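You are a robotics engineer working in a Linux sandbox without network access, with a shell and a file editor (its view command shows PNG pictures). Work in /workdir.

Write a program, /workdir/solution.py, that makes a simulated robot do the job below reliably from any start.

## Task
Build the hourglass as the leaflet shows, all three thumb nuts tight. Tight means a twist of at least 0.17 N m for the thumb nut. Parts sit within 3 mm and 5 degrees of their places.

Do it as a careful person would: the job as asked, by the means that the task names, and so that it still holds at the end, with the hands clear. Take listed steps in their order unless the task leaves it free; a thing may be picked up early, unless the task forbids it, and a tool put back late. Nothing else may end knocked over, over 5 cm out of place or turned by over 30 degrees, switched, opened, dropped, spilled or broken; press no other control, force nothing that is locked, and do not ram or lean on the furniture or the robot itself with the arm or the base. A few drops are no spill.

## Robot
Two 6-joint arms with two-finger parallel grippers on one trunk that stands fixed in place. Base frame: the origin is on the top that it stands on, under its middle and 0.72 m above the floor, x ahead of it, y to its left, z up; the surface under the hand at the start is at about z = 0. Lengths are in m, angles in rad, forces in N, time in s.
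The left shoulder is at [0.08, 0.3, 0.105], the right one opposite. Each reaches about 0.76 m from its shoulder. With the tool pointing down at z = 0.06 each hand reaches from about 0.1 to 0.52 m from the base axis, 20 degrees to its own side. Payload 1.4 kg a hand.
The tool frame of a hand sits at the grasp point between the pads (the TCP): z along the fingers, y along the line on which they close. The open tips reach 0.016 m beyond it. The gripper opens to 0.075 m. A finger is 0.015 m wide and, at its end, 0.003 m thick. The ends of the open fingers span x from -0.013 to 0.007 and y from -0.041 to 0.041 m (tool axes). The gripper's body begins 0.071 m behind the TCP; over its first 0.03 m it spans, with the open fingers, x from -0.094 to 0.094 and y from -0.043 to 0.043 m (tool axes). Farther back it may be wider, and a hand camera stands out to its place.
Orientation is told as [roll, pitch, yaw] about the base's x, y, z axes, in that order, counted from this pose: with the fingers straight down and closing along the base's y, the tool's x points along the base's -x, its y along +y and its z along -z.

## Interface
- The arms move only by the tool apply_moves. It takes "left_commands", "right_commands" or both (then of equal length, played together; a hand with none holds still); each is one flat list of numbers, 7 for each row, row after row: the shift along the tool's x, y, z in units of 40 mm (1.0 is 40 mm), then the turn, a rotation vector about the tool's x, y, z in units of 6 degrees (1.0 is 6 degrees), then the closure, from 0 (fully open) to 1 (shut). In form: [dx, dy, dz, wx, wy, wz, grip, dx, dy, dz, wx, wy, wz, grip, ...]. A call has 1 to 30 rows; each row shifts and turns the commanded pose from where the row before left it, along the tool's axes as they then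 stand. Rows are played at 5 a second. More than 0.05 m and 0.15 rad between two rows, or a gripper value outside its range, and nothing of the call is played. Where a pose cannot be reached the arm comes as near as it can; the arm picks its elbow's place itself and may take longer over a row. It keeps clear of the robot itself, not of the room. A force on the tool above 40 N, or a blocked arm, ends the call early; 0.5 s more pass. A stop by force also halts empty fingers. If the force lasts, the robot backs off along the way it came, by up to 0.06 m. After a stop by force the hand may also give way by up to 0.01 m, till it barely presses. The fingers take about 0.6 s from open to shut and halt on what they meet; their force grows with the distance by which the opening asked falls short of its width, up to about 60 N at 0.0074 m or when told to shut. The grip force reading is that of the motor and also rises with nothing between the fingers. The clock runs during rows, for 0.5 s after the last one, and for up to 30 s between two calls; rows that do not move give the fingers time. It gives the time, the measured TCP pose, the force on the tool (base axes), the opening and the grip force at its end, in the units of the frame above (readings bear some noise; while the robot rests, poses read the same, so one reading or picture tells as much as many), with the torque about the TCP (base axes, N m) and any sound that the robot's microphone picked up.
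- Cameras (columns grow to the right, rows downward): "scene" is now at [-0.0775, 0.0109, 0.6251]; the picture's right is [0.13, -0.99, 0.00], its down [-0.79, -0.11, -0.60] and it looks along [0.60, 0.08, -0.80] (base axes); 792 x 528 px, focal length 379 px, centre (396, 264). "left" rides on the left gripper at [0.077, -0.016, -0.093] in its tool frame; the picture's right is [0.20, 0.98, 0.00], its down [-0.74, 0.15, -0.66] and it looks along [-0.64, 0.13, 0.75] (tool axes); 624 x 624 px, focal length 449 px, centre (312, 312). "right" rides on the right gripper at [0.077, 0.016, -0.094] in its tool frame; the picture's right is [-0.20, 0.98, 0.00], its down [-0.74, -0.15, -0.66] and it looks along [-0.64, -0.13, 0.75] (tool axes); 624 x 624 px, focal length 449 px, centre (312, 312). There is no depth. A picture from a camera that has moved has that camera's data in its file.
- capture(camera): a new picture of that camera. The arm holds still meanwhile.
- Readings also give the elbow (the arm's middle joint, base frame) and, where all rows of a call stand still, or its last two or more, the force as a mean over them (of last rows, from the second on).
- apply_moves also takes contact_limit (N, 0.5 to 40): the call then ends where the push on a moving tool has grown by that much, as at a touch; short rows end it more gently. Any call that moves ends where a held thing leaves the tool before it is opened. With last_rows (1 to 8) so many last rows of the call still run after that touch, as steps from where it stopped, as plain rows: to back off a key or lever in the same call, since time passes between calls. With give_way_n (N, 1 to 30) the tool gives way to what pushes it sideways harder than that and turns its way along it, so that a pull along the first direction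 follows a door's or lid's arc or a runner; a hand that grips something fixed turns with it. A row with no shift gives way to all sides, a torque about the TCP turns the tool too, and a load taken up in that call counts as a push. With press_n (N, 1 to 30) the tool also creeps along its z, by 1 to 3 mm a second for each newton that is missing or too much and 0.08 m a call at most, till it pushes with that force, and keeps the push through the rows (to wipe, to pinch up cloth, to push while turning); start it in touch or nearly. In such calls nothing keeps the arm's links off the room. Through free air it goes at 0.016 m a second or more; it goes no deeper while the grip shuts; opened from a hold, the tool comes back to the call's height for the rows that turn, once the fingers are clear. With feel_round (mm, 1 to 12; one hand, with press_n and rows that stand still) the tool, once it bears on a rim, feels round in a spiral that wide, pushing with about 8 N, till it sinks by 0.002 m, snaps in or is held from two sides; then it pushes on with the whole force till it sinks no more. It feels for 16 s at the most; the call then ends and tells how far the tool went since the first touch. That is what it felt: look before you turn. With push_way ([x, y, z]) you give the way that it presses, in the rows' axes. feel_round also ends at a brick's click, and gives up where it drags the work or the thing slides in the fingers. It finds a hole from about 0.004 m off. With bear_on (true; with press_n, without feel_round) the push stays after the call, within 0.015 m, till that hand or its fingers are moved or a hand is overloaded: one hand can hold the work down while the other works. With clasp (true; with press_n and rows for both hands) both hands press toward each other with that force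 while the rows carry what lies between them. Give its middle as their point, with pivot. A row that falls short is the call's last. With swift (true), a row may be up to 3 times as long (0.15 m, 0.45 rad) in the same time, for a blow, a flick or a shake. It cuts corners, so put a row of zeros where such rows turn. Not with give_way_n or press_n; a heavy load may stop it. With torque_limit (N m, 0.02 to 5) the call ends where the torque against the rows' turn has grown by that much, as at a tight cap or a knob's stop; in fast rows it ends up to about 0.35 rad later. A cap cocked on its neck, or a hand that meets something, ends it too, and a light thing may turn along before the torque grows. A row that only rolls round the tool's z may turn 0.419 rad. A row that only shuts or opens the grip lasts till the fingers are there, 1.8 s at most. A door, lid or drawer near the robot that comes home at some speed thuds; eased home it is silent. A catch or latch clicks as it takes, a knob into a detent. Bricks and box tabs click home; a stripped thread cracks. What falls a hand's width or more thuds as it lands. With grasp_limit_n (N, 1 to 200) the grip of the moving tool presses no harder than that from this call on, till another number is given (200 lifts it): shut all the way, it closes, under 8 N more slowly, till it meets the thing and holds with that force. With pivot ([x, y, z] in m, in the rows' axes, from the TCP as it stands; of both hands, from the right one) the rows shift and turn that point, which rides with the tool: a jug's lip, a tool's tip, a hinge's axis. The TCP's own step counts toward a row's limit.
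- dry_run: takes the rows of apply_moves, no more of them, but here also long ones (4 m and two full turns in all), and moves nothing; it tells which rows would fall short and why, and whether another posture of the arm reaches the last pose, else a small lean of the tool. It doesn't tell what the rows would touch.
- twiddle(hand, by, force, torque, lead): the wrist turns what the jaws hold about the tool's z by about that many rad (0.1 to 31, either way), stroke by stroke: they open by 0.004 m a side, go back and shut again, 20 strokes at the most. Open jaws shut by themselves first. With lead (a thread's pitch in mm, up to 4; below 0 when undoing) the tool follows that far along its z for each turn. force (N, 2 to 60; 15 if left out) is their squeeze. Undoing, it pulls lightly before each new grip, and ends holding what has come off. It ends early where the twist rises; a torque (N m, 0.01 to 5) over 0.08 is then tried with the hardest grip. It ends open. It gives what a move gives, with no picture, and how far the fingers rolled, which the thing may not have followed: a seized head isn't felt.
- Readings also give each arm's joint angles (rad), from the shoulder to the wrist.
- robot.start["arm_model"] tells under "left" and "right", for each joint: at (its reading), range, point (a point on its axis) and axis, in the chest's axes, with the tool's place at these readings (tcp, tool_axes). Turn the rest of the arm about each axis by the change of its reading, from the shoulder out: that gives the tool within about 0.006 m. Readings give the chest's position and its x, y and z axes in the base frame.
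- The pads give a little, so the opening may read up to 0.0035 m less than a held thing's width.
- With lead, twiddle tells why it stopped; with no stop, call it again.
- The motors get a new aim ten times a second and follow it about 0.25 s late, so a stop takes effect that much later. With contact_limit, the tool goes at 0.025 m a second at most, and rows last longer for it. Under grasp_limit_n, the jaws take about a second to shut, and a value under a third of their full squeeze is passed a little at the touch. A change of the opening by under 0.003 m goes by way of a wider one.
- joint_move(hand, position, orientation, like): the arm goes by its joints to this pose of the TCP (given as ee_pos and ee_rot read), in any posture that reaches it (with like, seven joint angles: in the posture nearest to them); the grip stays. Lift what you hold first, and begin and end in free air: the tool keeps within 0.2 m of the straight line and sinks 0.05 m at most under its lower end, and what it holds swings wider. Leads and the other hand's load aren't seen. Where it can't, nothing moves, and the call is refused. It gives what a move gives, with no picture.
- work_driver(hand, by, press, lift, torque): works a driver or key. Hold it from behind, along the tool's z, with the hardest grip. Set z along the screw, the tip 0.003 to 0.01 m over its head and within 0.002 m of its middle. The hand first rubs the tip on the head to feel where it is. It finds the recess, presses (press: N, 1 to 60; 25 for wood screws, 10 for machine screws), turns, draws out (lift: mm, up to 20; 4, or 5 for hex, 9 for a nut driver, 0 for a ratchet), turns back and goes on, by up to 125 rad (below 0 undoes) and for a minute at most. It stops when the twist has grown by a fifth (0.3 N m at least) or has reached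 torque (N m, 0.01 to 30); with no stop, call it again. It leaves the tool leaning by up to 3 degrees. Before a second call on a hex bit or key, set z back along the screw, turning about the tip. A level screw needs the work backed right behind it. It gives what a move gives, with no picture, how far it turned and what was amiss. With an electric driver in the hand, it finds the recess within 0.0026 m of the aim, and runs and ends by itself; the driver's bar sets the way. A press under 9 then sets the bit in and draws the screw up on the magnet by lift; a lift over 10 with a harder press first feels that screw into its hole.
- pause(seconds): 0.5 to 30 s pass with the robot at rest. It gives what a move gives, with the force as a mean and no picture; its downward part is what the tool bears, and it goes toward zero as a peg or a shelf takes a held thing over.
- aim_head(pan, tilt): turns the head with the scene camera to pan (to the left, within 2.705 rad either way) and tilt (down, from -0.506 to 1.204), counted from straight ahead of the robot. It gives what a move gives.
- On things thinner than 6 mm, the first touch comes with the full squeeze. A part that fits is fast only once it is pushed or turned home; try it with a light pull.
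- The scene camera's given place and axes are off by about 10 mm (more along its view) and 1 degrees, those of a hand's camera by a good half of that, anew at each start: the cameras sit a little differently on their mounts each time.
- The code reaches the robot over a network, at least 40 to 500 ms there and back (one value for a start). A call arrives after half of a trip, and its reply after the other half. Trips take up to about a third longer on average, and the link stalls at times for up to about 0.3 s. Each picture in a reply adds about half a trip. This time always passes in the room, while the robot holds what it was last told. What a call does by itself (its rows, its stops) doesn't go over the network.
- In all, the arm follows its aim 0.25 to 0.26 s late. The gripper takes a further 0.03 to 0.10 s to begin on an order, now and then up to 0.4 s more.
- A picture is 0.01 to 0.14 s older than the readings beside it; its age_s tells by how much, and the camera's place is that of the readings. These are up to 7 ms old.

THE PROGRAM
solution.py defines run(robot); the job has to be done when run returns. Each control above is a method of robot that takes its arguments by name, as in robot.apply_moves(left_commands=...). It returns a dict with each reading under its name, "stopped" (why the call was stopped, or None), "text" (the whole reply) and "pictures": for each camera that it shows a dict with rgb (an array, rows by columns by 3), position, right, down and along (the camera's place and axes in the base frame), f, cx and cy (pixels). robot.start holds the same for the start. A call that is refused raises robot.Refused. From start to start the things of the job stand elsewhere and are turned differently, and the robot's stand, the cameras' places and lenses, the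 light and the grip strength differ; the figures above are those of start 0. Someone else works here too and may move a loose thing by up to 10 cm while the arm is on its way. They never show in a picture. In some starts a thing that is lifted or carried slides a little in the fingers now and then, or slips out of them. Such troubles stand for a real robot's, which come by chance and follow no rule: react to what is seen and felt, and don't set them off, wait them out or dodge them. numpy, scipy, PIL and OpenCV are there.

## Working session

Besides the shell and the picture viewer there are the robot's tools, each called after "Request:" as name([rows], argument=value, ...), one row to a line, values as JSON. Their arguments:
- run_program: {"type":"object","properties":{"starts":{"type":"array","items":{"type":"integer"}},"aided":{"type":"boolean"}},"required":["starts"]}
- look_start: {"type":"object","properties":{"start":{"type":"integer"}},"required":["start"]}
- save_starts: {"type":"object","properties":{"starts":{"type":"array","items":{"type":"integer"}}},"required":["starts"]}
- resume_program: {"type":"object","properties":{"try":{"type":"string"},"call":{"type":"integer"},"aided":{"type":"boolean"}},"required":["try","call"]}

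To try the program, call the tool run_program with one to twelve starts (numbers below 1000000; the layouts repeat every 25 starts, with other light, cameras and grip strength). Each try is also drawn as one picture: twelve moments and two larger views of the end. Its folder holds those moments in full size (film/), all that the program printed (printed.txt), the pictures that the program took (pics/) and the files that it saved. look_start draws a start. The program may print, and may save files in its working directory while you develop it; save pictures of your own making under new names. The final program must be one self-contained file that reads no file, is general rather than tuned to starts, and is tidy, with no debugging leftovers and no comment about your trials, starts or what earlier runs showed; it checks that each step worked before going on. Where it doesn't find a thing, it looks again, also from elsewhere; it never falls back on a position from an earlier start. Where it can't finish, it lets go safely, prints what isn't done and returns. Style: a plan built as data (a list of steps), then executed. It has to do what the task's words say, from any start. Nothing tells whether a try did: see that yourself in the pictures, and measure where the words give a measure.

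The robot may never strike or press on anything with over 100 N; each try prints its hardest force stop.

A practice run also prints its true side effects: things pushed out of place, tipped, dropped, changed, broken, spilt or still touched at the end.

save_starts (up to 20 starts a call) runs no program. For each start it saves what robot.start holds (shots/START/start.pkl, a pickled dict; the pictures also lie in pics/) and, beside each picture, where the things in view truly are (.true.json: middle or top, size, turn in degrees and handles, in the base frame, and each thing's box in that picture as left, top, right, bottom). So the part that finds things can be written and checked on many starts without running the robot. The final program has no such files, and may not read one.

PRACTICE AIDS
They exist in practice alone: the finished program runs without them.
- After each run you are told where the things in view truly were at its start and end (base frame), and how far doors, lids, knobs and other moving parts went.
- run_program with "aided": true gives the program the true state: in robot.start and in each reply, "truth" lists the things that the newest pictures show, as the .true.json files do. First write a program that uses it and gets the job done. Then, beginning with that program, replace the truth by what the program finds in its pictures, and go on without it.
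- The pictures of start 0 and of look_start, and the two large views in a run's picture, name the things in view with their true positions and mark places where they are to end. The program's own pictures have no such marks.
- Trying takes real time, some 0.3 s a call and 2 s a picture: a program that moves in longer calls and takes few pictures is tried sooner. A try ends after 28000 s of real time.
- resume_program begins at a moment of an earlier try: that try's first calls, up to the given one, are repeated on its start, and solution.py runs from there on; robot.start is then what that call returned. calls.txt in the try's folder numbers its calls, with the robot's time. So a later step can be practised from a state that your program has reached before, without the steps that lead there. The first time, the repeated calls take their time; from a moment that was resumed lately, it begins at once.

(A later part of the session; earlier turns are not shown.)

```bash
cd /workdir; cat src/92_skills*
```

```text
# ------------------------------------------------------------------ skills

LINE_UP_GAP = 4.5 * MM
# Where to aim when a part has not gone on, along and across the camera's view.
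SECOND_TRIES = np.array([(0, 0), (0, 0), (0, 0), (0.8, 0), (-0.8, 0), (0, 0.8), (0, -0.8),
                         (1.8, 0), (-1.8, 0), (3, 0), (-3, 0)]) * MM
TIGHT = 0.17   # N m
LIGHT_GRIP, HARD_GRIP = 20, 58   # N
CRAMPED = 4.0   # the cost of a pick with some 3 mm of room


class Builder:
    """The skills that the steps of the plan call on."""

    def __init__(self, robot):
        self.world = World(robot)
        self.movers = {side: Mover(self.world, arm) for side, arm in self.world.arms.items()}
        self.scout = Scout(self.world, self.movers)
        self.grip = None

    def holder(self):
        return next((mover for mover in self.movers.values() if mover.arm.held), None)

    def lift_hands(self, _):
        self.scout.lift_hands()

    def survey(self, _):
        self.scout.survey()

    # Taking hold

    def fetch(self, seat):
        """Ends with a part in a hand, held so that it can be fitted; gives that hand's mover."""
        for _ in range(5):
            mover = self.holder() or self.pick_up(seat)
            if self.grip.fits and np.isfinite(self.landing(mover, seat).cost):
                return mover
            self.grip.penalty += self.grip.fits
            places = Places(self.world, mover.arm.held)
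            self.set_down(mover, places, places.onward(seat)[1])
        raise Trouble(f"the {seat.shape.name} can't be brought into a grip that serves")

    def spare_parts(self, shape):
        """The parts to choose from; one that lies amiss on the foot comes before all others."""
        world = self.world
        if not world.loose(shape):
            self.scout.search(shape)
        return [part for part in world.loose(shape) if part.parent is world.foot] or world.loose(shape)

    def pick_up(self, seat):
        world, parts = self.world, self.spare_parts(seat.shape)
        pick = self.best_pick(parts, seat)
        if pick.approach is None or pick.approach.cost > pick.grip.penalty + CRAMPED:
            if self.shove(pick.part or parts[0]):
                pick = self.best_pick(self.spare_parts(seat.shape), seat)
        if np.isfinite(pick.cost):
            mover = self.movers[pick.arm.side]
            self.take(mover, pick.part, pick.grip, pick.approach)
            return mover
        place, eyes = parts[0].middle, []
        for _ in range(2):
            self.scout.view(self.scout.nearest(place), place, 0.25, parts[0], eyes)
            self.scout.comb(SEARCH_ORDER)
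        raise Trouble(f"no {seat.shape.name} can be taken as it lies")

    def best_pick(self, parts, seat):
        for margin, by_table in itertools.product((SCENERY_MARGIN, 0.0, -10 * MM), (False, True)):
            with self.world.keeping_from_scenery(margin):
                pick = choose_pick(self.world, parts, seat, by_table)
            if np.isfinite(pick.cost):
                break
        return pick

    def shove(self, part):
        """Pushes a small part out of a tight spot by an arm's base; gives whether it did."""
        world, start = self.world, part.pose[:3, 3]
        if min(norm(start - base) for base in BASES.values()) > 0.14 or lean(part.pose) > 20 * DEG:
            return False
        goal = choose_shove(world, part)
        if goal is None:
            return False
        mover, moved = self.push(part, goal, norm(goal - start))
        part.put(world.base, shift(*moved) @ part.pose, doubt(7, 0.1, 0.1, 6))
        mover.withdraw()
        self.scout.view(mover, part.middle, 0.25, part)
        self.sight(mover, part)
        return True

    def take(self, mover, part, grip, approach):
        world, arm = self.world, mover.arm
        self.scout.ready(mover)
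        if not part.found:
            raise Trouble(f"the {part.shape.name} was not where it had been seen")
        mover.travel(approach.postures[0], grip.opening)
        tool = turn(Z, approach.spin) @ grip.tool
        for height in (18 * MM, 0.0):
            self.sight(mover, part)
            room = Room(world, arm, grip.opening, touched=[part])
            way = shift(z=np.linspace(height + 20 * MM, 0, 4)) @ part.pose @ tool
            postures, spare = arm.solve(way)
            if (spare.min() < 0 or room.clearance(postures).min() < -2 * MM
                    or norm((way[0, :3, 3] - arm.pose[:3, 3])[:2]) > 15 * MM):
                raise Trouble(f"the {part.shape.name} lies otherwise than it seemed")
            goal = shift(z=height) @ part.pose @ tool
            mover.glide(shift(z=1.5 * MM) @ goal, GENTLE if height else SLOW)
            mover.settle(goal, goal[:3, 3], tolerance(2.5, 2 + height / 4, 5, 8))
        world.look(arm.side, [part])
        goal = part.pose @ tool
        mover.settle(goal, goal[:3, 3], tolerance(1.6, 1.2, 4, 6))
        mover.shut(grip.force)
        if abs(arm.gap - grip.width) > 5 * MM:
            mover.open_to(grip.opening)
            part.loosen(3 * part.leeway())
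            raise Trouble(f"the fingers did not close on the {part.shape.name}")
        lift = 40 * MM
        if part.parent is world.foot and part.shape in (COLLAR, COLUMN, TOP):
            lift = ROD_TOP + 12 * MM - part.local[2, 3]
        if part.parent is world.base:
            part.taken_from = part.pose
        self.note_hold(arm, part, inverse(tool))
        self.grip = grip
        mover.glide(shift(z=lift) @ arm.pose, GENTLE / 2)
        self.check_hold(mover)

    @staticmethod
    def note_hold(arm, part, meant):
        """The jaws have centred the part between them and squared it to their pads."""
        part.attach(arm)
        part.loosen(part.leeway() * [0.5, 12, 0.5, 4, 0.7, 4])
        square = np.r_[0, 0, 0, unit(cross(part.local[:3, 2], np.eye(3)[Y]))]
        centred = twist_about(PAD - part.local[:3, 3])[Y]
        part.measure(arm, meant, np.outer(square, square) / DEG ** 2
                     + np.outer(centred, centred) / (0.5 * MM) ** 2)
        arm.held = part

    def sight(self, mover, part):
        """Makes sure with the hand's camera that a loose part is still there."""
        world = self.world
        world.look(mover.arm.side)
        if not world.sees(part):
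            back = mover.arm.joints
            self.scout.view(mover, part.middle, 0.25, part)
            if world.sees(part):
                mover.travel(back)
        if not world.sees(part):
            place = part.middle
            world.forget(part)
            self.scout.comb([part.shape], [part.shape], around=place)
            if not part.found:
                mover.withdraw()
                self.scout.search(part.shape, place)
            raise Trouble(f"the {part.shape.name} was not where it had been seen")
        self.scout.comb(SEARCH_ORDER)

    def has_slipped(self, arm):
        return arm.held and arm.gap < self.grip.width / 2 + 2 * MM

    def check_hold(self, mover, others=None):
        """Makes sure that the part is still in the fingers, and sees how it sits in them."""
        arm, part = mover.arm, mover.arm.held
        if self.has_slipped(arm):
            raise Trouble(f"the {part.shape.name} has slipped out of the fingers")
        part.loosen(0.1 * part.leeway())
        sightings = part.sightings
        for eye in self.scout.eyes():
            self.world.look(eye, others and [*others, part])
        if part.sightings == sightings:
            part.loosen(part.leeway() * [2, 2, 2, 2, 8, 2])
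            self.scout.glance(part.middle)
            self.world.look(arm.side, [part])
        if part.sightings == sightings and part.misses > 5:
            raise Trouble(f"the {part.shape.name} can't be made out in the fingers")

    def set_down(self, mover, places, onward=0.0):
        """Puts the held part on the table, at the place from which it is best to go on."""
        world, arm, part = self.world, mover.arm, mover.arm.held
        costs = places.reaching(arm, part.local, self.grip.opening) + np.reshape(onward, (-1, 1))
        if np.isinf(costs.min(initial=np.inf)):
            raise Trouble(f"there is no place to set the {part.shape.name} down")
        place = places.poses[np.unravel_index(costs.argmin(), costs.shape)]
        mover.travel(arm.solve(shift(z=HOVER) @ place @ inverse(part.local))[0])
        for height in (10 * MM, 0.0):
            self.check_hold(mover)
            goal = shift(z=height) @ place @ inverse(part.local)
            mover.glide(shift(z=2 * MM) @ goal, GENTLE / 2)
            mover.settle(goal, place[:3, 3], tolerance(6, 1 + height / 4, 2, 20))
        mover.open_to(self.grip.opening)
        arm.held = None
        place[:2, 3] = part.pose[:2, 3]
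        part.put(world.base, place, doubt(4, 0.3, 0.3, 6))
        mover.withdraw()
        self.scout.view(mover, part.middle, 0.25, part)
        self.sight(mover, part)

    # Putting in place

    def place_of(self, seat):
        """The seat's pose, in line with the part that it mates with."""
        pose = self.world.foot.pose @ seat.pose
        for mate in self.world.assembly():
            if mate.shape is seat.mate:
                pose[:2, 3] = (mate.pose @ shift(z=mate.shape.height))[:2, 3]
        return pose

    def resting_place(self, seat):
        """Where to aim a part at last, so as to use its play.

        The upper ring is pushed toward the rods' middle, and the top toward that ring.
        """
        pose = seat.pose.copy()
        if seat.mate is BULB:
            off = (self.world.bulb.local @ shift(z=BULB.height))[:2, 3]
            pose[:2, 3] = -unit(off) * min(norm(off), 1.5 * MM)
        elif seat.shape is TOP:
            off = self.upper_ring().local[:2, 3]
            pose[:2, 3] = unit(off) * min(norm(off), 1.2 * MM)
        return self.world.foot.pose @ pose

    def upper_ring(self):
        return max(self.world.all_of(CORK), key=lambda ring: ring.middle[2])

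    def landing(self, mover, seat):
        arm, part = mover.arm, mover.arm.held
        return cheapest(seat_approaches(self.world, arm, part, part.local, arm.gap + 8 * MM, seat,
                                        seat_spins(part.shape), -0.02))

    def bring(self, mover, seat):
        """Carries the held part to the seat and lowers it there."""
        world, part = self.world, mover.arm.held
        approach, foot_was = self.landing(mover, seat), world.foot.pose
        mover.travel(approach.postures[0])
        self.check_hold(mover)
        if not world.sees_assembly():
            self.scout.glance(world.foot.middle)
        moved = (world.foot.pose - foot_was) @ seat.pose
        if world.foot.misses and not world.sees_assembly() or norm(moved[:3, 3]) > 8 * MM:
            self.scout.comb([FOOT])
            raise Trouble("the foot is not where it had been seen")

        def tools(way, place):
            shifts = shift(*world.foot.pose[:3, :3] @ np.reshape(way, (-1, 3)).T)
            return shifts @ place @ turn(Z, approach.spin) @ inverse(part.local)

        over = seat.entry + LINE_UP_GAP
        before = approach.way[approach.way[:, 2] > over + 3 * MM]
        mover.glide(tools(np.vstack([before, UP * (over + MM)]), self.place_of(seat)), GENTLE / 2)
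        if seat.entry:
            self.enter(mover, seat, approach.spin)
            self.scout.make_way(mover)
        if seat.shape is NUT:
            return
        end, place = approach.way[-1] + UP * MM, self.resting_place(seat)
        if not seat.slides and seat.entry:
            goal = tools(UP * self.height_over(part, seat), place)[0]
            mover.settle(goal, part.pose[:3, 3], tolerance(0.7, 2, 2, 20), nudges=3)
        if self.height_over(part, seat) > end[2] + 1.5 * MM:
            mover.glide(tools(end, place), GENTLE / 2, free=False)

    def height_over(self, part, seat):
        return (part.pose - self.place_of(seat))[2, 3]

    def enter(self, mover, seat, spin):
        """Lines the part up over its rod or hole and dips it, until it goes on."""
        arm, part = mover.arm, mover.arm.held

        def sink(depth, pace):
            """Lowers it by the shoulder alone; gives how far it is below the entry."""
            way = self.height_over(part, seat) - seat.entry + depth
            mover.follow(arm.joints + [[0, way / fall, 0, 0, 0, 0]], pace, free=False)
            return seat.entry - self.height_over(part, seat)

        enough = 3.5 * MM if seat.shape is NUT else 6 * MM
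        for tries, aside in enumerate(SECOND_TRIES):
            if tries == (0 if seat.shape in (COLUMN, TOP) else 1):
                self.scout.watch(mover, self.place_of(seat)[:3, 3] + UP * seat.entry)
                part.loosen(part.leeway())
            fall = self.line_up(mover, seat, spin, aside)
            for depth, least in np.array([(6, 1.0), (10, 3.0), (13, 6.0)]) * MM:
                sunk = sink(depth, SLOW / 2)
                part.loosen(part.leeway() * [0.1, 0.1, 0.2, 0.1, 0.35, 0.1])
                LOG('dip', aside, depth, sunk, mover.lag())
                if sunk > enough and self.is_on(mover, seat, enough - 1.5 * MM):
                    if not seat.mate:
                        self.note_threaded(part, seat)
                    return
                if not least < sunk < enough:
                    break
            sink(-LINE_UP_GAP - MM, SLOW)
            mover.refresh()
        raise Trouble(f"the {part.shape.name} doesn't go on")

    def is_on(self, mover, seat, depth):
        """Looks whether the held part has gone on so deep, and not slid in the fingers or past."""
        self.check_hold(mover, self.world.assembly())
        off = (mover.arm.held.pose - self.place_of(seat))[:3, 3]
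        LOG('is_on', off * 1000, (seat.entry - off[2]) * 1000)
        return off[2] < seat.entry - depth and norm(off[:2]) < 4 * MM

    def note_threaded(self, part, seat):
        """A part on its rods can't be far from their line."""
        pose = part.pose_in(self.world.foot)
        pose[:2, 3] = seat.pose[:2, 3]
        part.measure(self.world.foot, pose, np.diag([1, 1, 0, 0, 0, 0]) / (0.7 * MM) ** 2)

    def line_up(self, mover, seat, spin, aside):
        """Puts the part on the arc by which the shoulder alone will lower it into place.

        Gives how far it falls for each radian of the shoulder.
        """
        world, arm, part = self.world, mover.arm, mover.arm.held
        for enough in (1.2, 1.3, 1.5, 1.8, 2.2, 3.0, np.inf):
            self.check_hold(mover, world.assembly())
            mouth = shift(z=seat.entry) @ self.place_of(seat) @ turn(Z, spin)
            arc = (twist_about(mouth[:3, 3]) @ arm.twists)[:3, 1]
            view = unit((mouth - arm.camera.pose)[:3, 3] * [1, 1, 0])
            goal = shift(*arc / arc[2] * LINE_UP_GAP + aside @ [view, cross(UP, view)]) @ mouth
            along_arc = np.eye(6)
            along_arc[:2, 2] = -arc[:2] / arc[2]
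            scale = tolerance(0.4, 2, 4, 0.5 if part.shape is TOP else 15) @ along_arc
            LOG('line', norm(scale @ twist_to(goal, part.pose)), (scale @ twist_to(goal, part.pose)).round(1))
            if norm(scale @ twist_to(goal, part.pose)) < enough:
                return -arc[2]
            tool = goal @ inverse(part.local)
            if lean(inverse(goal) @ part.pose) > 3 * DEG and arm.solve(shift(z=2 * MM) @ tool)[1] > 0:
                mover.glide(shift(z=2 * MM) @ tool, SLOW)
            mover.settle(tool, goal[:3, 3], scale)

    def release(self, mover, seat):
        """Lets the part go where it is; it should come to rest on the seat."""
        world, part = self.world, mover.arm.held
        mover.open_to(min(self.grip.width + 12 * MM, self.grip.opening))
        self.suppose_seated(mover.arm, seat)
        mover.withdraw()
        return part

    def suppose_seated(self, arm, seat):
        """The part has left the hand over the seat."""
        part, foot = arm.held, self.world.foot
        was, arm.held = part.pose_in(foot), None
        rest = turn(Z, heading(was[:3, 0]))
        rest[:3, 3] = *was[:2, 3], NUT_START if seat.shape is NUT else seat.pose[2, 3]
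        threaded = seat.shape in (COLLAR, COLUMN, TOP, NUT)
        if threaded:
            rest[:2, 3] = seat.pose[:2, 3]
        part.put(foot, rest, doubt(0.7 if threaded else 1.2, 1.5, 1.2, 1))
        part.let_go_at = was if seat.slides else None

    def locate(self, part, seat=None):
        """Looks at a part on the foot; from elsewhere too, unless it is seen on its seat."""
        world, mover = self.world, self.scout.nearest(part.middle)
        eyes, seen = [mover.arm.camera.pose[:3, 3]], False
        world.look(mover.arm.side)
        for tries_left in reversed(range(4)):
            seen |= world.sees(part)
            if seen and (seat is None or self.sits(part, seat)):
                return
            if tries_left:
                self.scout.view(mover, part.middle, 0.2, part, eyes)
        if seen:
            raise Trouble(f"the {part.shape.name} doesn't sit right")
        if part.let_go_at is not None and not part.fitted:
            part.put(world.foot, part.let_go_at, doubt(1.5, 6, 7))
            part.let_go_at = None
            return self.locate(part, seat)
        place = part.middle
        world.forget(part)
        self.scout.search(part.shape, place)
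        raise Trouble(f"the {part.shape.name} has not stayed in its place")

    @staticmethod
    def sits(part, seat):
        off = twist_to(part.local, seat.pose)
        slack = NUT_START - NUT_LEVEL if part.shape is NUT else 0
        return (norm(off[:2]) < 3.5 * MM and -2.5 * MM < off[2] < 2.5 * MM + slack
                and lean(part.local) < 4 * DEG)

    def occupant(self, seat):
        """The part that is thought to be on the seat, if any."""
        return next((part for part in self.world.all_of(seat.shape)
                     if part.found and part.parent is self.world.foot and self.sits(part, seat)), None)

    def fit(self, seat):
        """Fetches a part, puts it on its seat and checks it there."""
        part = self.occupant(seat)
        if part is None:
            mover = self.fetch(seat)
            self.bring(mover, seat)
            part = self.release(mover, seat)
        self.locate(part, seat)
        part.fitted = True
        return part

    # The cork ring in the recess

    def slide_in(self, seat):
        """Sets a cork ring down on the foot and slides it into the recess.

        The hand is too wide to hold the ring over the recess, between the rods.
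        """
        world = self.world
        ring = next((cork for cork in world.loose(CORK) if cork.parent is world.foot), None)
        if ring is None:
            gap = min((in_gap(rod) for rod in RODS), key=self.cost_of_gap)
            mover = self.fetch(gap)
            self.bring(mover, gap)
            ring = self.release(mover, gap)
        for _ in range(8):
            self.locate(ring)
            if self.sits(ring, seat):
                ring.fitted = True
                return
            self.push_ring(ring, self.place_of(seat)[:3, 3])
        raise Trouble("the cork ring doesn't drop into the recess")

    def cost_of_gap(self, gap):
        """How hard it is to set a cork ring down in this gap and to push it on from there."""
        world, mover = self.world, self.holder()
        cost = choose_push(world, CORK, self.place_of(gap)[:3, 3], world.foot.middle, [world.foot])[0]
        if mover:
            return cost + min(self.landing(mover, gap).cost, 50)
        return cost + min(choose_pick(world, self.spare_parts(CORK), gap).cost, 50)

    def push_ring(self, ring, goal):
        """Pushes a ring on the foot a stretch toward the goal."""
        foot, left = self.world.foot, norm((goal - ring.pose[:3, 3])[:2])
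        length = left + 4 * MM if left < 20 * MM else min(left - 12 * MM, 21 * MM)
        moved = self.push(ring, goal, length, FOOT_HEIGHT)[1]
        rest, left = shift(*moved) @ ring.pose, left - norm(moved)
        rest[2, 3] = RECESS_FLOOR + 2 * MM if left < 4 * MM else FOOT_HEIGHT
        ring.put(foot, inverse(foot.pose) @ shift(*rest[:3, 3]),
                 doubt(2.5, 2.5, 4) if left < 8 * MM else doubt(2.5, 0.3, 0.3))

    def push(self, part, goal, length, floor=0.0):
        """Pushes a part so far toward a goal; gives the mover, and the part's likely shift."""
        world, start = self.world, np.r_[part.pose[:2, 3], floor]
        cost, arm, tool = choose_push(world, part.shape, start, goal, [part])
        if np.isinf(cost):
            raise Trouble(f"the fingers can't get behind the {part.shape.name}")
        mover, way = self.movers[arm.side], unit((goal - start) * [1, 1, 0])
        self.scout.ready(mover)
        behind = shift(*-4 * MM * way) @ tool
        off = twist_to(behind, arm.pose)
        if norm(off[:3]) > 15 * MM or norm(off[3:]) > 0.15:
            mover.withdraw()
            above = shift(*-10 * MM * way + (part.shape.height + 6 * MM) * UP) @ behind
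            mover.travel(arm.solve(above)[0], 0.0)
            world.look(arm.side)
            tool = shift(*(part.pose[:3, 3] - start) * [1, 1, 0]) @ tool
            behind = shift(*-4 * MM * way) @ tool
        mover.glide(shift(z=MM) @ behind, SLOW)
        mover.settle(behind, behind[:3, 3], tolerance(1.0, 1.0, 4, 4))
        mover.glide(shift(*length * way) @ tool, SLOW / 2)
        moved = np.clip(dot((arm.pose - tool)[:3, 3], way), 0, norm((goal - start)[:2]))
        mover.glide(shift(*-4 * MM * way) @ arm.pose, SLOW)
        return mover, moved * way

    # The marble top

    def cover(self, seat):
        """Puts the top on the rods, and makes sure that it doesn't hang on the upper cork ring."""
        top = self.world.top
        if not (top.found and top.parent is self.world.foot and self.height_over(top, seat) < 8 * MM):
            for part in self.upper_ring(), self.world.bulb:
                part.loosen(2 * part.leeway())
            mover = self.fetch(seat)
            self.bring(mover, seat)
            self.release(mover, seat)
        for _ in range(3):
            self.locate(top)
            if self.height_over(top, seat) < 2.5 * MM and lean(top.local) < 1.5 * DEG:
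                break
            self.wiggle_bulb()
        else:
            self.take_off(top, seat)
        self.locate(top, seat)
        top.fitted = True

    def wiggle_bulb(self):
        """Stirs the bulb by its nub, through the hole in the top, to work the ring into its recess."""
        world = self.world
        arm, tool = choose_press(world)
        mover = self.movers[arm.side]
        self.scout.ready(mover)
        mover.travel(arm.solve(shift(z=30 * MM) @ tool)[0], 0.0)
        world.look(arm.side, world.assembly() + [world.top])
        arm, tool = choose_press(world)
        above = shift(z=14 * MM) @ tool
        mover.glide(above, SLOW)
        mover.settle(above, above[:3, 3], tolerance(1.2, 3, 4, 8))
        circles = np.vstack([circle(8) * 5 * MM, circle(8) * 8 * MM, 0 * UP]) - 8 * MM * UP
        mover.glide([shift(z=-8 * MM) @ tool, *shift(*circles.T) @ tool, shift(z=30 * MM) @ tool],
                    SLOW, free=False)
        for part in [world.top, self.upper_ring(), world.bulb]:
            part.loosen(2 * part.leeway())

    def take_off(self, top, seat):
        """Lifts the top off again, if it still doesn't lie flat."""
        self.locate(top)
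        if not self.sits(top, seat) or lean(top.local) > 2.5 * DEG:
            self.pick_up(seat)
            raise Trouble("the marble top hangs on the cork ring")

    # The thumb nuts

    def screw_on(self, seat):
        """Sets a thumb nut on its rod and turns it down with a light grip, which then slips."""
        nut, turned_low, stops = self.fit(seat), 0.0, 0
        for mover, tools in self.holds(nut, seat, LIGHT_GRIP, turns=9):
            stopped = self.wring(mover, tools, GENTLE, torque_limit=0.22)
            if nut.local[2, 3] < NUT_LEVEL + 3 * MM:
                low = nut.local[2, 3] < NUT_LEVEL + 1.5 * MM
                turned_low += len(tools) * STROKE_STEP * (1 + low)
                stops += stopped * (1 + low)
                if stops > 1 or turned_low > 4 * 2 * np.pi:
                    break
        self.leave(nut, seat)

    def tighten(self, seat):
        """Turns a nut with a hard grip, a little at a time, until it is well over tight.

        Either the motors read such a twist for several steps, or the hourglass begins
        to turn on the table, which takes about 0.3 N m.
        """
        world, nut = self.world, self.fit(seat)
        foot_was, excess = world.foot.pose, 0.0
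        for mover, tools in self.holds(nut, seat, HARD_GRIP, turns=3):
            for tool in tools[1::2]:
                self.wring(mover, tool, SLOW / 2)
                excess = max(0.0, excess + mover.twist() - TIGHT)
                world.foot.loosen(twist_about((world.foot.pose - nut.pose)[:3, 3]) * doubt(0.5, 0, 0, 2))
                world.look(mover.arm.side, [world.top] + world.assembly())
                LOG('tight', mover.twist(), excess, np.degrees(twist_to(world.foot.pose, foot_was)[5]), mover.lag() * STIFFNESS)
                if excess > 0.25 or twist_to(world.foot.pose, foot_was)[5] < -4 * DEG:
                    return self.leave(nut, seat)

    def holds(self, nut, seat, force, turns):
        """Takes a new hold of a nut for each stroke.

        Yields the mover, and the tool's poses that turn the nut clockwise from there.
        """
        world = self.world
        arm, grip, spins = choose_stroke(world, nut)
        mover = self.movers[arm.side]
        self.scout.ready(mover)

        def tools(spins, lift=0.0):
            place = (world.foot.pose @ seat.pose)[:2, 3]
            return shift(*place, max(nut.pose[2, 3], NUT_LEVEL) + lift) @ turn(Z, spins) @ grip.tool

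        postures, spare = arm.solve(tools(spins, 30 * MM))
        mover.travel(postures[(spare + 0.1 * spins).argmax()], grip.opening)
        for _ in range(int(turns * 2 * np.pi / (spins[0] - spins[-1]))):
            turned = wrap(spins[0] - heading(arm.pose[:3, 1]) + np.pi / 2 - 2) + 2
            mover.refresh()
            mover.glide(tools(spins[0] - np.linspace(turned, 0, 12)[1:], 4 * MM), FAST)
            nut.loosen(doubt(0.1, 0.4, 0.2))
            world.foot.loosen(0.3 * world.foot.leeway())
            world.look(arm.side, [world.foot, world.top, nut])
            if world.top.misses > 1:
                raise Trouble("the hourglass is not where it had been seen")
            mover.glide(tools(spins[0]), SLOW)
            mover.settle(tools(spins[0]), nut.middle, tolerance(1.2, 1.2, 4, 8))
            mover.shut(force)
            if abs(arm.gap - grip.width) > 4 * MM:
                mover.open_to(grip.opening)
                raise Trouble("the fingers did not close on the thumb nut")
            yield mover, tools(spins[1:], -0.5 * MM)
            LOG('stroke', nut.local[2, 3], mover.twist(), arm.gap)
            mover.open_to(grip.opening)
        raise Trouble("the thumb nut doesn't come to a stop")

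    @staticmethod
    def wring(mover, tools, pace, **options):
        """Turns the hand on a nut; gives whether the nut has stopped it."""
        try:
            mover.glide(tools, pace, free=False, **options)
        except Stopped as stop:
            if "torque" not in str(stop) and "left the tool" not in str(stop):
                raise
            return "torque" in str(stop)
        return False

    def leave(self, nut, seat):
        self.scout.at_work.open_to(STROKE_GRIPS[0].opening)
        self.scout.at_work.withdraw()
        self.locate(nut, seat)

    # When something has gone wrong

    def recover(self, seat):
        """Gets the hands out of the way, and finds what has slipped from them or been moved."""
        world, lost = self.world, None
        for mover in self.movers.values():
            arm, part = mover.arm, mover.arm.held
            over_seat = part and world.foot.found and norm(
                (part.pose - self.place_of(seat))[:2, 3]) < 4 * MM
            if self.has_slipped(arm) and over_seat:
                self.suppose_seated(arm, seat)
            elif self.has_slipped(arm):
                arm.held, lost = None, (part.shape, part.middle)
                world.forget(part)
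            elif over_seat and self.height_over(part, seat) < seat.entry + 10 * MM:
                rise = seat.entry + 12 * MM - self.height_over(part, seat)
                mover.glide(shift(z=rise) @ arm.pose, SLOW, free=False)
            if not arm.held and mover.closure == 1:
                mover.open_to(arm.gap + 14 * MM)
            if mover not in self.scout.parked:
                mover.withdraw()
        if self.scout.at_work:
            self.scout.make_way(self.scout.at_work)
        if lost:
            self.scout.search(*lost)
        if self.scout.calibrated and not world.foot.found:
            self.scout.search(FOOT)
        elif self.scout.calibrated and (world.foot.misses or world.top.fitted and world.top.misses):
            self.scout.view(self.scout.at_work, world.foot.middle, 0.3, world.foot)
            self.scout.glance(world.foot.middle)

    def let_go(self):
        """Sets down what is held and folds the arms away."""
        mover = self.holder()
        if mover:
            with contextlib.suppress(Trouble):
                self.set_down(mover, Places(self.world, mover.arm.held))
        for mover in self.movers.values():
            with contextlib.suppress(Trouble):
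                self.scout.park(mover)
```

```bash
cd /workdir; cat src/00_head.py src/95_plan.py src/82_motion.py src/60_arm.py
```

```text
"""Builds the hourglass of the leaflet with a two-armed robot.

The program keeps one estimate (a Kalman filter) of the errors of the arms and
cameras and of the pose of every part. Each picture refines it by fitting the
outlines of the parts' models to the edges in the picture. Grasps and paths are
chosen against that estimate, and each step is checked by sight before the next
one begins. PLAN, at the end of the file, lists the steps.

Poses are 4x4 matrices. A twist is a shift and a rotation vector, six numbers.
"""
import contextlib
import itertools
import re
from dataclasses import dataclass, replace

import cv2
import numpy as np
from scipy.spatial import ConvexHull

cv2.setNumThreads(1)

MM = 0.001
DEG = np.pi / 180
X, Y, Z = range(3)
UP = np.array([0.0, 0.0, 1.0])


class Trouble(Exception):
    """A step did not go as meant; it may be tried again."""


class Stopped(Trouble):
    """The robot ended a move early."""


class Barred(Trouble):
    """The robot can't take a posture that was planned."""
# -------------------------------------------------------------------- plan

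TRIES = 9


@dataclass
class Step:
    title: str
    skill: object
    seat: Seat = None


def for_each_rod(title, skill, shape, level):
    return [Step(f"{title} {rod + 1}", skill, on_rod(shape, rod, level)) for rod in range(3)]


PLAN = [
    Step("lift the hands clear", Builder.lift_hands),
    Step("find the parts", Builder.survey),
    Step("lay a cork ring in the foot's recess", Builder.slide_in,
         between_rods(CORK, RECESS_FLOOR, 5 * MM)),
    Step("stand the bulb in the ring", Builder.fit,
         between_rods(BULB, BULB_LEVEL, 11 * MM, mate=CORK)),
    Step("put the other cork ring on the bulb", Builder.fit,
         from_above(CORK, 0, 0, UPPER_RING_LEVEL, 10 * MM, mate=BULB)),
    *for_each_rod("put a collar on rod", Builder.fit, COLLAR, FOOT_HEIGHT),
    *for_each_rod("put a column on rod", Builder.fit, COLUMN, COLUMN_LEVEL),
    Step("put the marble top on", Builder.cover,
         from_above(TOP, 0, 0, TOP_LEVEL, ROD_TOP - TOP_LEVEL)),
    *for_each_rod("screw a thumb nut onto rod", Builder.screw_on, NUT, NUT_LEVEL),
    *for_each_rod("tighten the thumb nut on rod", Builder.tighten, NUT, NUT_LEVEL),
]


def attempt(builder, step):
    """Does the step, again after a trouble; raises the last trouble if no try works."""
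    for tries_left in reversed(range(TRIES)):
        try:
            return step.skill(builder, step.seat)
        except Trouble as trouble:
            if not tries_left:
                raise
            print(f"  {trouble}; trying again")
            with contextlib.suppress(Trouble):
                builder.recover(step.seat)


def run(robot):
    builder, pending = Builder(robot), list(PLAN)
    try:
        while pending:
            attempt(builder, pending[0])
            pending.pop(0)
        print("The hourglass is built.")
    except (Trouble, robot.Refused) as trouble:
        print(f"Stopped: {trouble}. Not done: {'; '.join(step.title for step in pending)}.")
    builder.let_go()
# ------------------------------------------------------------------ motion

FRICTION = np.array([0.006, 0.013, 0.014, 0.017, 0.013, 0.012])   # as a lag, rad
STIFFNESS = np.array([80, 80, 80, 10, 10, 10])
STEP_SCATTER = np.array([0.002, 0.0022, 0.0028, 0.0022, 0.002, 0.0013])
LEAST_STEP = 0.0015
ROW_UNITS = np.repeat([40 * MM, 6 * DEG], 3)
JOINT_SETS = np.array(list(itertools.product((False, True), repeat=6))[1:])
FAST, GENTLE, SLOW = 42 * MM, 22 * MM, 7 * MM   # for each row


class Mover:
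    """Drives one arm. Its joints are soft and stick, so each is aimed beyond its goal."""

    def __init__(self, world, arm):
        self.world, self.robot, self.arm = world, world.robot, arm
        self.aims = arm.motors.copy()
        self.ways = np.zeros(6, int)                            # how each joint last moved
        self.lags = np.array([0 * FRICTION, FRICTION, -FRICTION])   # indexed by way
        self.closure = 1 - min(arm.gap / FULL_GAP, 1)
        self.reading = None
        self.calls = 0   # since the aims were last set outright

    def room(self, gap=None, straddling=False):
        held = self.arm.held
        return Room(self.world, self.arm, gap or self.arm.gap, held and (held, held.local),
                    straddling=straddling)

    def play(self, aims, **options):
        """Sends the motors' aims, one for each row."""
        arm, steps = self.arm, [self.aims]
        for aim in aims:
            whole = twist_to(arm.tool_at(aim), arm.tool_at(steps[-1]))
            count = int(max(norm(whole[:3]) / 0.045, norm(whole[3:]) / 0.135)) + 1
            steps += list(np.linspace(steps[-1], aim, count + 1)[1:])
        for chunk in np.array_split(steps[1:], (len(steps) + 28) // 30):
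            tools = arm.tool_at(np.vstack([self.aims, chunk]))
            rows = [[*twist_to(step, np.eye(4)) / ROW_UNITS, self.closure]
                    for step in inverse(tools[:-1]) @ tools[1:]]
            commands = {arm.side + "_commands": np.ravel(rows).tolist()}
            if sweep(self.aims, chunk).max() > 30 * MM or arm.guard_gaps(chunk).min() < 10 * MM:
                self.rehearse(commands, chunk)
            self.reading, self.aims = self.robot.apply_moves(**commands, **options), chunk[-1]
            for either in self.world.arms.values():
                either.read(self.reading)
            self.calls += 1
            if self.reading["stopped"] or "out of reach" in self.reading["text"]:
                why = self.reading["stopped"] or "out of reach"
                self.aims = arm.motors.copy()
                self.restart()
                raise Stopped(f"the {arm.side} arm was stopped: {why}")

    def rehearse(self, commands, aims):
        """Asks the robot whether it can play these rows."""
        answer = self.robot.dry_run(**commands).get(self.arm.side + " hand would fall short")
        first = re.search(r"row (\d+)", str(answer))
        if first:
            arm = self.arm
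            arm.barred.append(aims[int(first[1]) - 1] + arm.joints - arm.motors)
            raise Barred(f"the {arm.side} arm can't go the way that was planned")

    def restart(self):
        """Makes the place where the hand is its aim."""
        side, motors = self.arm.side, self.arm.solve(self.arm.told_pose(self.reading))[0]
        with contextlib.suppress(self.robot.Refused):
            self.arm.read(self.robot.joint_move(
                hand=side, position=list(self.reading[side + "_ee_pos"]),
                orientation=list(self.reading[side + "_ee_rot"]),
                like=list(self.reading[side + "_joint angles"])))
            self.aims, self.ways, self.calls = motors, np.zeros(6, int), 0

    def refresh(self):
        """The sum of many rows drifts from the robot's own; a restart now and then ends that."""
        if self.calls > 30 and not self.is_laden():
            self.restart()

    def is_laden(self):
        return self.arm.held is not None and self.arm.held.shape.mass > 0.1

    def sag(self, joints):
        return self.arm.load_torques(joints) / STIFFNESS

    def lag(self):
        """How far each joint is aimed beyond where it is, apart from the load's weight."""
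        return self.aims + self.sag(self.arm.joints) - self.arm.motors

    def twist(self):
        """The clockwise torque about the vertical that the hand is read to exert."""
        return self.reading[self.arm.side + "_ft_torque"][Z]

    def follow(self, postures, pace=GENTLE, free=True, **options):
        """Moves through true postures at a pace, or a pace for each posture."""
        postures = np.vstack([self.arm.joints, postures])
        lengths = np.r_[0, np.cumsum(norm(np.diff(postures, axis=0) * LEVERS) + 1e-9)]
        paces = np.broadcast_to(pace, len(postures) - 1)
        aims, reached, moved, mark = [], postures[0], np.zeros(6, bool), 0.0
        before = self.arm.motors
        while mark < lengths[-1]:
            ahead = (lengths[1:] >= mark) & (lengths[:-1] <= mark + 50 * MM)
            mark += min(paces[ahead].min(), 10 * MM + mark, 3 * MM + 0.55 * (lengths[-1] - mark))
            joints = np.array([np.interp(mark, lengths, column) for column in postures.T])
            change = joints - reached
            going = (abs(change) > LEAST_STEP) | (moved & (change * self.ways > 0))
            self.ways = np.where(going, np.sign(change).astype(int), self.ways)
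            reached, moved = np.where(going, joints, reached), moved | going
            aim = self.arm.motors_for(reached) + self.lags[self.ways, range(6)] - self.sag(reached)
            aims.append(np.clip(np.where(moved, aim, self.aims), LOWEST, HIGHEST))
        self.play(aims + aims[-1:], **options)
        if free:
            went = (self.arm.motors - before) * self.ways > LEAST_STEP
            self.learn_lags(self.ways * went, self.lag())

    def learn_lags(self, ways, lags):
        """Takes in how far short of their aims the joints stopped that went these ways."""
        lags = np.clip(lags, (ways - 1.2) * FRICTION, (ways + 1.2) * FRICTION)
        self.lags[ways, range(6)] += 0.5 * (lags - self.lags[ways, range(6)])

    def travel(self, goal, gap=None):
        """Goes to a posture by a way that keeps clear of everything, with the jaws set so."""
        arm = self.arm
        gap = arm.gap if gap is None else gap
        widest = max(gap, arm.gap)
        if not arm.held and self.room(widest).clearance(arm.joints) < 6 * MM:
            self.withdraw(widest)
        if abs(gap - arm.gap) > 2 * MM:
            if self.room(widest).clearance(arm.joints) < 0:
                raise Trouble("there is no room to move the fingers")
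            self.open_to(gap)
        self.refresh()
        fastest = GENTLE if self.is_laden() else FAST
        for _ in range(6):
            room = self.room()
            with contextlib.suppress(Barred):
                postures = room.route(arm.joints, goal)
                paces = np.clip(SLOW + 0.8 * room.clearance(postures), SLOW, fastest)
                return self.follow(postures, paces)
            if self.room().clearance(goal) < 0:
                break
            if room.clearance(arm.joints) < 6 * MM:
                self.withdraw()
        arm.barred.append(goal)
        raise Barred(f"there is no free way for the {arm.side} arm")

    def glide(self, tools, pace=GENTLE, free=True, **options):
        """Moves the tool along straight lines through these poses."""
        poses = [self.arm.pose]
        for tool in np.reshape(tools, (-1, 4, 4)):
            whole = twist_to(tool, poses[-1])
            count = int(norm(whole[:3]) / (15 * MM) + norm(whole[3:]) / 0.1) + 1
            poses += list(nudge(poses[-1], np.linspace(0, 1, count + 1)[1:, None] * whole))
        postures, spare = self.arm.solve(np.array(poses[1:]))
        if spare.min() < -0.01:
            raise Trouble("the hand can't go straight on from here")
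        self.follow(postures, pace, free, **options)

    def withdraw(self, gap=None):
        """Draws the hand straight out of a tight spot, to where it has room for this gap."""
        back = -self.arm.pose[:3, 2]
        level = unit(back * [1, 1, 0])
        ways = unit(np.array([UP, back, UP + back, level + 0.2 * UP, level + UP]))
        lengths = np.arange(5, 200, 10) * MM
        tools = shift(*(ways[:, None] * lengths[:, None]).T).swapaxes(0, 1) @ self.arm.pose
        postures, spare = self.arm.solve(tools)
        clear = self.room(straddling=True).clearance(postures)
        costs = np.cumsum(np.where(spare > 0.02, np.exp(-clear / (4 * MM)) + 0.1, np.inf), 1)
        costs += 30 * np.exp(-self.room(gap).clearance(postures) / (10 * MM))
        way, end = np.unravel_index(costs.argmin(), costs.shape)
        if np.isfinite(costs[way, end]):
            self.follow(postures[way, :end + 1], GENTLE * 0.7)

    def rise(self, height=0.29):
        """Lifts the hand straight up; it must lean outward to get so high."""
        start, postures = self.arm.pose, []
        outward = turn(Z, self.arm.joints[0])
        leans = outward @ turn(Y, -np.arange(0, 1.2, 0.01)) @ inverse(outward)
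        for z in np.linspace(start[2, 3], height, 12)[1:]:
            tools = leans @ start
            tools[:, :3, 3] = *start[:2, 3], z
            joints, spare = self.arm.solve(tools)
            postures.append(joints[(spare > 0.04).argmax()])
        self.follow(np.array(postures))

    def settle(self, goal, point, scale, nudges=7):
        """Brings the tool to the goal by nudging as few joints as will do.

        The scale maps an error, as a twist about the point, to one that is small
        enough below 1. Gives whether it became so. Between the nudges each joint is
        aimed where it is, so that its friction holds it.
        """
        arm, scale = self.arm, scale @ twist_about(point)
        for _ in range(nudges):
            error = scale @ twist_about(-arm.pose[:3, 3]) @ twist_to(goal, arm.pose)
            if norm(error) < 1:
                return True
            steps, before = self.best_steps(scale @ arm.twists, error), arm.motors
            ways, self.ways = np.sign(steps).astype(int), np.zeros(6, int)
            self.lags[0] = (self.lags[1] + self.lags[-1]) / 2
            wanted = before + steps - self.sag(arm.joints)
            push = wanted + self.lags[ways, range(6)]
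            self.play(np.clip(4 * [push] + [wanted + self.lags[0]], LOWEST, HIGHEST))
            self.learn_lags(ways, push + self.sag(arm.joints) - arm.motors)
        return False

    @staticmethod
    def best_steps(effects, error):
        """Steps that undo the error, counting what each joint adds by stopping inexactly."""
        columns = effects * JOINT_SETS[:, None]
        rows = np.swapaxes(columns, 1, 2)
        steps = np.linalg.solve(rows @ columns + np.eye(6) / 0.05 ** 2, rows @ error[:, None])
        left = error - (columns @ steps)[..., 0]
        scatter = STEP_SCATTER * norm(rows)
        return steps[(dot(left, left) + dot(scatter, scatter)).argmin(), :, 0]

    def shut(self, force):
        self.closure = 1.0
        self.play([self.aims] * 2, grasp_limit_n=force)

    def open_to(self, gap):
        self.closure = 1 - min(gap / FULL_GAP, 1)
        self.play([self.aims])


def tolerance(across, up, tilt, spin):
    """A scale for Mover.settle, from mm and degrees."""
    return np.diag(1 / doubt(across, up, tilt, spin))
# -------------------------------------------------------------------- arms

CAMERA_AXES = np.array([[0.203, 0.9792, 0], [-0.7384, 0.1531, -0.6567], [-0.6431, 0.1332, 0.7541]])
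CAMERA_PLACES = {"left": (0.0773, -0.0161, -0.094), "right": (0.0775, 0.016, -0.0925)}
CAMERA_BODY = Solid.box((-0.016, 0.016), (-0.016, 0.016), (-0.026, 0.002))
BASES = {"left": np.array([0.06, 0.3, 0.0]), "right": np.array([0.06, -0.3, 0.0])}
# The robot keeps its hand, as if open, out of boxes about its base and links: centre, half sizes.
GUARD_BOXES = np.array([[(0, 0, 0), (36, 103, 53)], [(8, 0, 91), (44, 33, 29)],
                        [(2, 0, 136), (37, 18, 161)]]) * MM
HAND_SECTIONS = np.array([(15, -9, 6, 43), (-14, -29, 7, 44), (-59, -96, 5, 63), (-91, -92, -3, 58)])
GUARDED_HAND = np.array([(x, side * y, z) for ends in zip(HAND_SECTIONS, HAND_SECTIONS[1:])
                         for z, least, most, y in np.linspace(*ends, 3)
                         for x in np.linspace(least, most, 3) for side in (-1, 0, 1)]) * MM
LINK_MASSES = [(1, 1.3, (0, 0, UPPER_ARM / 2)), (2, 1.0, (0, 0, FOREARM / 2)),
               (3, 0.45, (0, 0, WRIST / 2)), (5, 0.9, (0.008, 0, 0.06))]
POSE_NOISE = np.repeat([0.2, 1.1], 3)   # of the tool's pose, for each radian of the joints'
OFFSET_DOUBT = np.array([1.5, 1.8, 2.0, 2.2, 2.0, 2.5]) * DEG
SLACK_DOUBT = np.array([0.1, 0.12, 0.15, 0.2, 0.15, 0.2]) * DEG
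FLEX = np.array([0, 0.05, 0.2, 0.3, 0.2, 0]) * DEG    # per N m
FLEX_DOUBT = np.array([0, 0.08, 0.25, 0.5, 0.4, 0.4]) * DEG


def orthonormal(matrix):
    left, _, right = np.linalg.svd(matrix)
    return left @ right


def camera_pose(position, axes):
    pose = shift(*position)
    pose[:3, :3] = orthonormal(np.array(axes, float).T)
    return pose


def shot_pose(shot):
    return camera_pose(shot["position"], [shot["right"], shot["down"], shot["along"]])


def camera_mount(side):
    """The pose that a hand's camera is meant to have in the tool's frame."""
    sign = 1 if side == "left" else -1
    return camera_pose(CAMERA_PLACES[side], CAMERA_AXES * [1, sign, 1] * [[sign], [1], [1]])


class Arm(Posed):
    """An arm: what its motors read, where it truly is, and what it was last told.

    A true joint angle is the motor's plus a fixed offset, a slack that changes
    with the posture, and a flex that grows with the weight on the joint.
    """

    def __init__(self, estimate, side, reading):
        self.estimate, self.side = estimate, side
        self.sign = 1 if side == "left" else -1
        self.base = BASES[side]
        self.errors = np.array([np.zeros(6), np.zeros(6), FLEX])
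        self.slot = estimate.enrol(self, np.r_[OFFSET_DOUBT, SLACK_DOUBT, FLEX_DOUBT])
        self.mount = camera_mount(side)
        self.camera = Frame(self, self.mount, doubt(5.5, 5.5, 0.45, 0.45))
        self.tips = Frame(self, np.eye(4), np.zeros(6))
        self.knows_tips = False
        self.held = self.motors = None
        self.barred = []    # postures that the robot has declined
        self.read(reading)
        self.told_mount = inverse(self.tool_at(self.motors)) @ shot_pose(reading["pictures"][side])

    def tool_at(self, joints):
        return link_frames(self.base, joints)[..., TOOL, :, :]

    def solve(self, tools):
        """The joints for tool poses, and their room to the nearest limit (below 0: no way)."""
        joints, stretch = solve_joints(self.base, tools)
        motors = joints - self.errors[0]
        return joints, np.minimum(np.minimum(motors - LOWEST, HIGHEST - motors).min(-1), stretch)

    def told_pose(self, reading):
        roll, pitch, yaw = reading[self.side + "_ee_rot"]
        return (shift(*reading[self.side + "_ee_pos"])
                @ turn(Z, yaw) @ turn(Y, pitch) @ turn(X, roll) @ POINT_DOWN)

    def read(self, reading):
        """Takes in the joint angles and the tool's pose, each of which has noise of its own."""
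        self.gap = reading[self.side + "_finger_gap"]
        motors = np.delete(reading[self.side + "_joint angles"], 2)
        motors[4] -= np.pi / 2
        motors[[0, 4, 5]] *= -self.sign
        self.note_motors(motors, self.told_pose(reading), POSE_NOISE)

    def read_shot(self, shot):
        """Takes in how far the arm has crept on, by the camera's place in a picture."""
        self.note_motors(self.motors, shot_pose(shot) @ inverse(self.told_mount), POSE_NOISE / 8)

    def note_motors(self, motors, told, noise):
        tool = self.tool_at(motors)
        rows = twist_about(tool[:3, 3]) @ joint_twists(self.base, motors)
        motors = motors + rows.T @ np.linalg.solve(rows @ rows.T + np.diag(noise ** 2),
                                                   twist_to(told, tool))
        if self.motors is not None:
            keep = np.exp(-norm(motors - self.motors) / 0.8 - 0.001)
            self.estimate.loosen(slice(self.slot.start + 6, self.slot.start + 12),
                                 SLACK_DOUBT * np.sqrt(1 - keep ** 2), keep)
            self.errors[1] *= keep
        self.motors = motors
        self.torques = self.weight_torques(motors) + self.load_torques(motors)
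        self.correct(np.zeros(18))

    def torques_of(self, joints, masses):
        frames, twists = link_frames(self.base, joints), joint_twists(self.base, joints)
        torques = np.zeros(6)
        for link, mass, centre in masses:
            point = (frames[link] @ shift(*centre))[:3, 3]
            torques[:link + 1] -= 9.81 * mass * (twist_about(point) @ twists)[2, :link + 1]
        return torques

    def weight_torques(self, joints):
        return self.torques_of(joints, LINK_MASSES)

    def load_torques(self, joints):
        if self.held is None:
            return np.zeros(6)
        centre = (self.held.local @ shift(z=min(self.held.shape.height / 2, 0.05)))[:3, 3]
        return self.torques_of(joints, [(TOOL, self.held.shape.mass, centre)])

    def motors_for(self, joints):
        """The motor angles that give these true joint angles."""
        offset, slack, flex = self.errors
        return joints - offset - slack - flex * (self.weight_torques(joints)
                                                 + self.load_torques(joints))

    def correct(self, step):
        self.errors += step.reshape(3, 6)
        offset, slack, flex = self.errors
        self.joints = self.motors + offset + slack + flex * self.torques
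        self.frames = link_frames(self.base, self.joints)
        self.pose = self.frames[TOOL]
        self.twists = joint_twists(self.base, self.joints)

    def jacobian(self):
        rows = np.zeros((6, len(self.estimate.covariance)))
        rows[:, self.slot] = np.c_[self.twists, self.twists, self.twists * self.torques]
        return rows

    def body(self, gap):
        """Its solids as (name, link, pose on the link, solid)."""
        parts = [("link", link, np.eye(4), solid) for link, solid in LINKS]
        parts += [("palm", TOOL, np.eye(4), solid) for solid in (PALM, MOTOR)]
        parts.append(("camera", TOOL, self.camera.local, CAMERA_BODY))
        parts.append(("camera", TOOL, shift(0, self.mount[1, 3] / 2, 0), CAMERA_STALK))
        for side in (1, -1):
            aside = shift(y=side * gap / 2)
            parts += [("tip", TOOL, aside, FINGERTIPS[side]),
                      ("finger", TOOL, aside, FINGER_ROOTS[side])]
        return parts

    def guard_gaps(self, motors):
        """For each posture, how far the hand is from where the robot doesn't let it go."""
        frames = link_frames(self.base, motors)
        points = np.vstack([GUARDED_HAND, carry(self.mount, CAMERA_BODY.corners)])
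        zones = [(shift(*base), GUARD_BOXES[0]) for base in BASES.values()]
        zones += [(frames[:, link], GUARD_BOXES[link + 1]) for link in (0, 1)]
        gaps = np.ones(len(motors))
        for frame, (centre, halves) in zones:
            tools = shift(*-centre) @ inverse(frame) @ frames[:, TOOL]
            near = norm(np.maximum(abs(tools[:, :3, 3]) - halves, 0)) < 0.2
            beyond = abs(carry(tools[near], points)) - halves
            distances = norm(np.maximum(beyond, 0)) + np.minimum(beyond.max(-1), 0)
            gaps[near] = np.minimum(gaps[near], distances.min(1))
        return gaps - 5 * MM

    def balls(self, parked=False):
        """Roughly the room that it takes, or will take when it is parked, for the other arm."""
        if parked:
            return np.array([[*self.base[:2], z, 0.06] for z in np.arange(0.105, 0.4, 0.05)])
        knots = np.vstack([self.frames[[1, 2, 3, 5], :3, 3],
                           carry(self.pose, np.array([[-CRANK, 0, -0.07], [0, 0, -0.03]]))])
        centres = np.vstack([np.linspace(a, b, 6) for a, b in zip(knots, knots[1:])]
                            + [self.camera.pose[:3, 3]])
        return np.c_[centres, np.where(np.arange(len(centres)) < 2, 0.055, 0.07)]
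```

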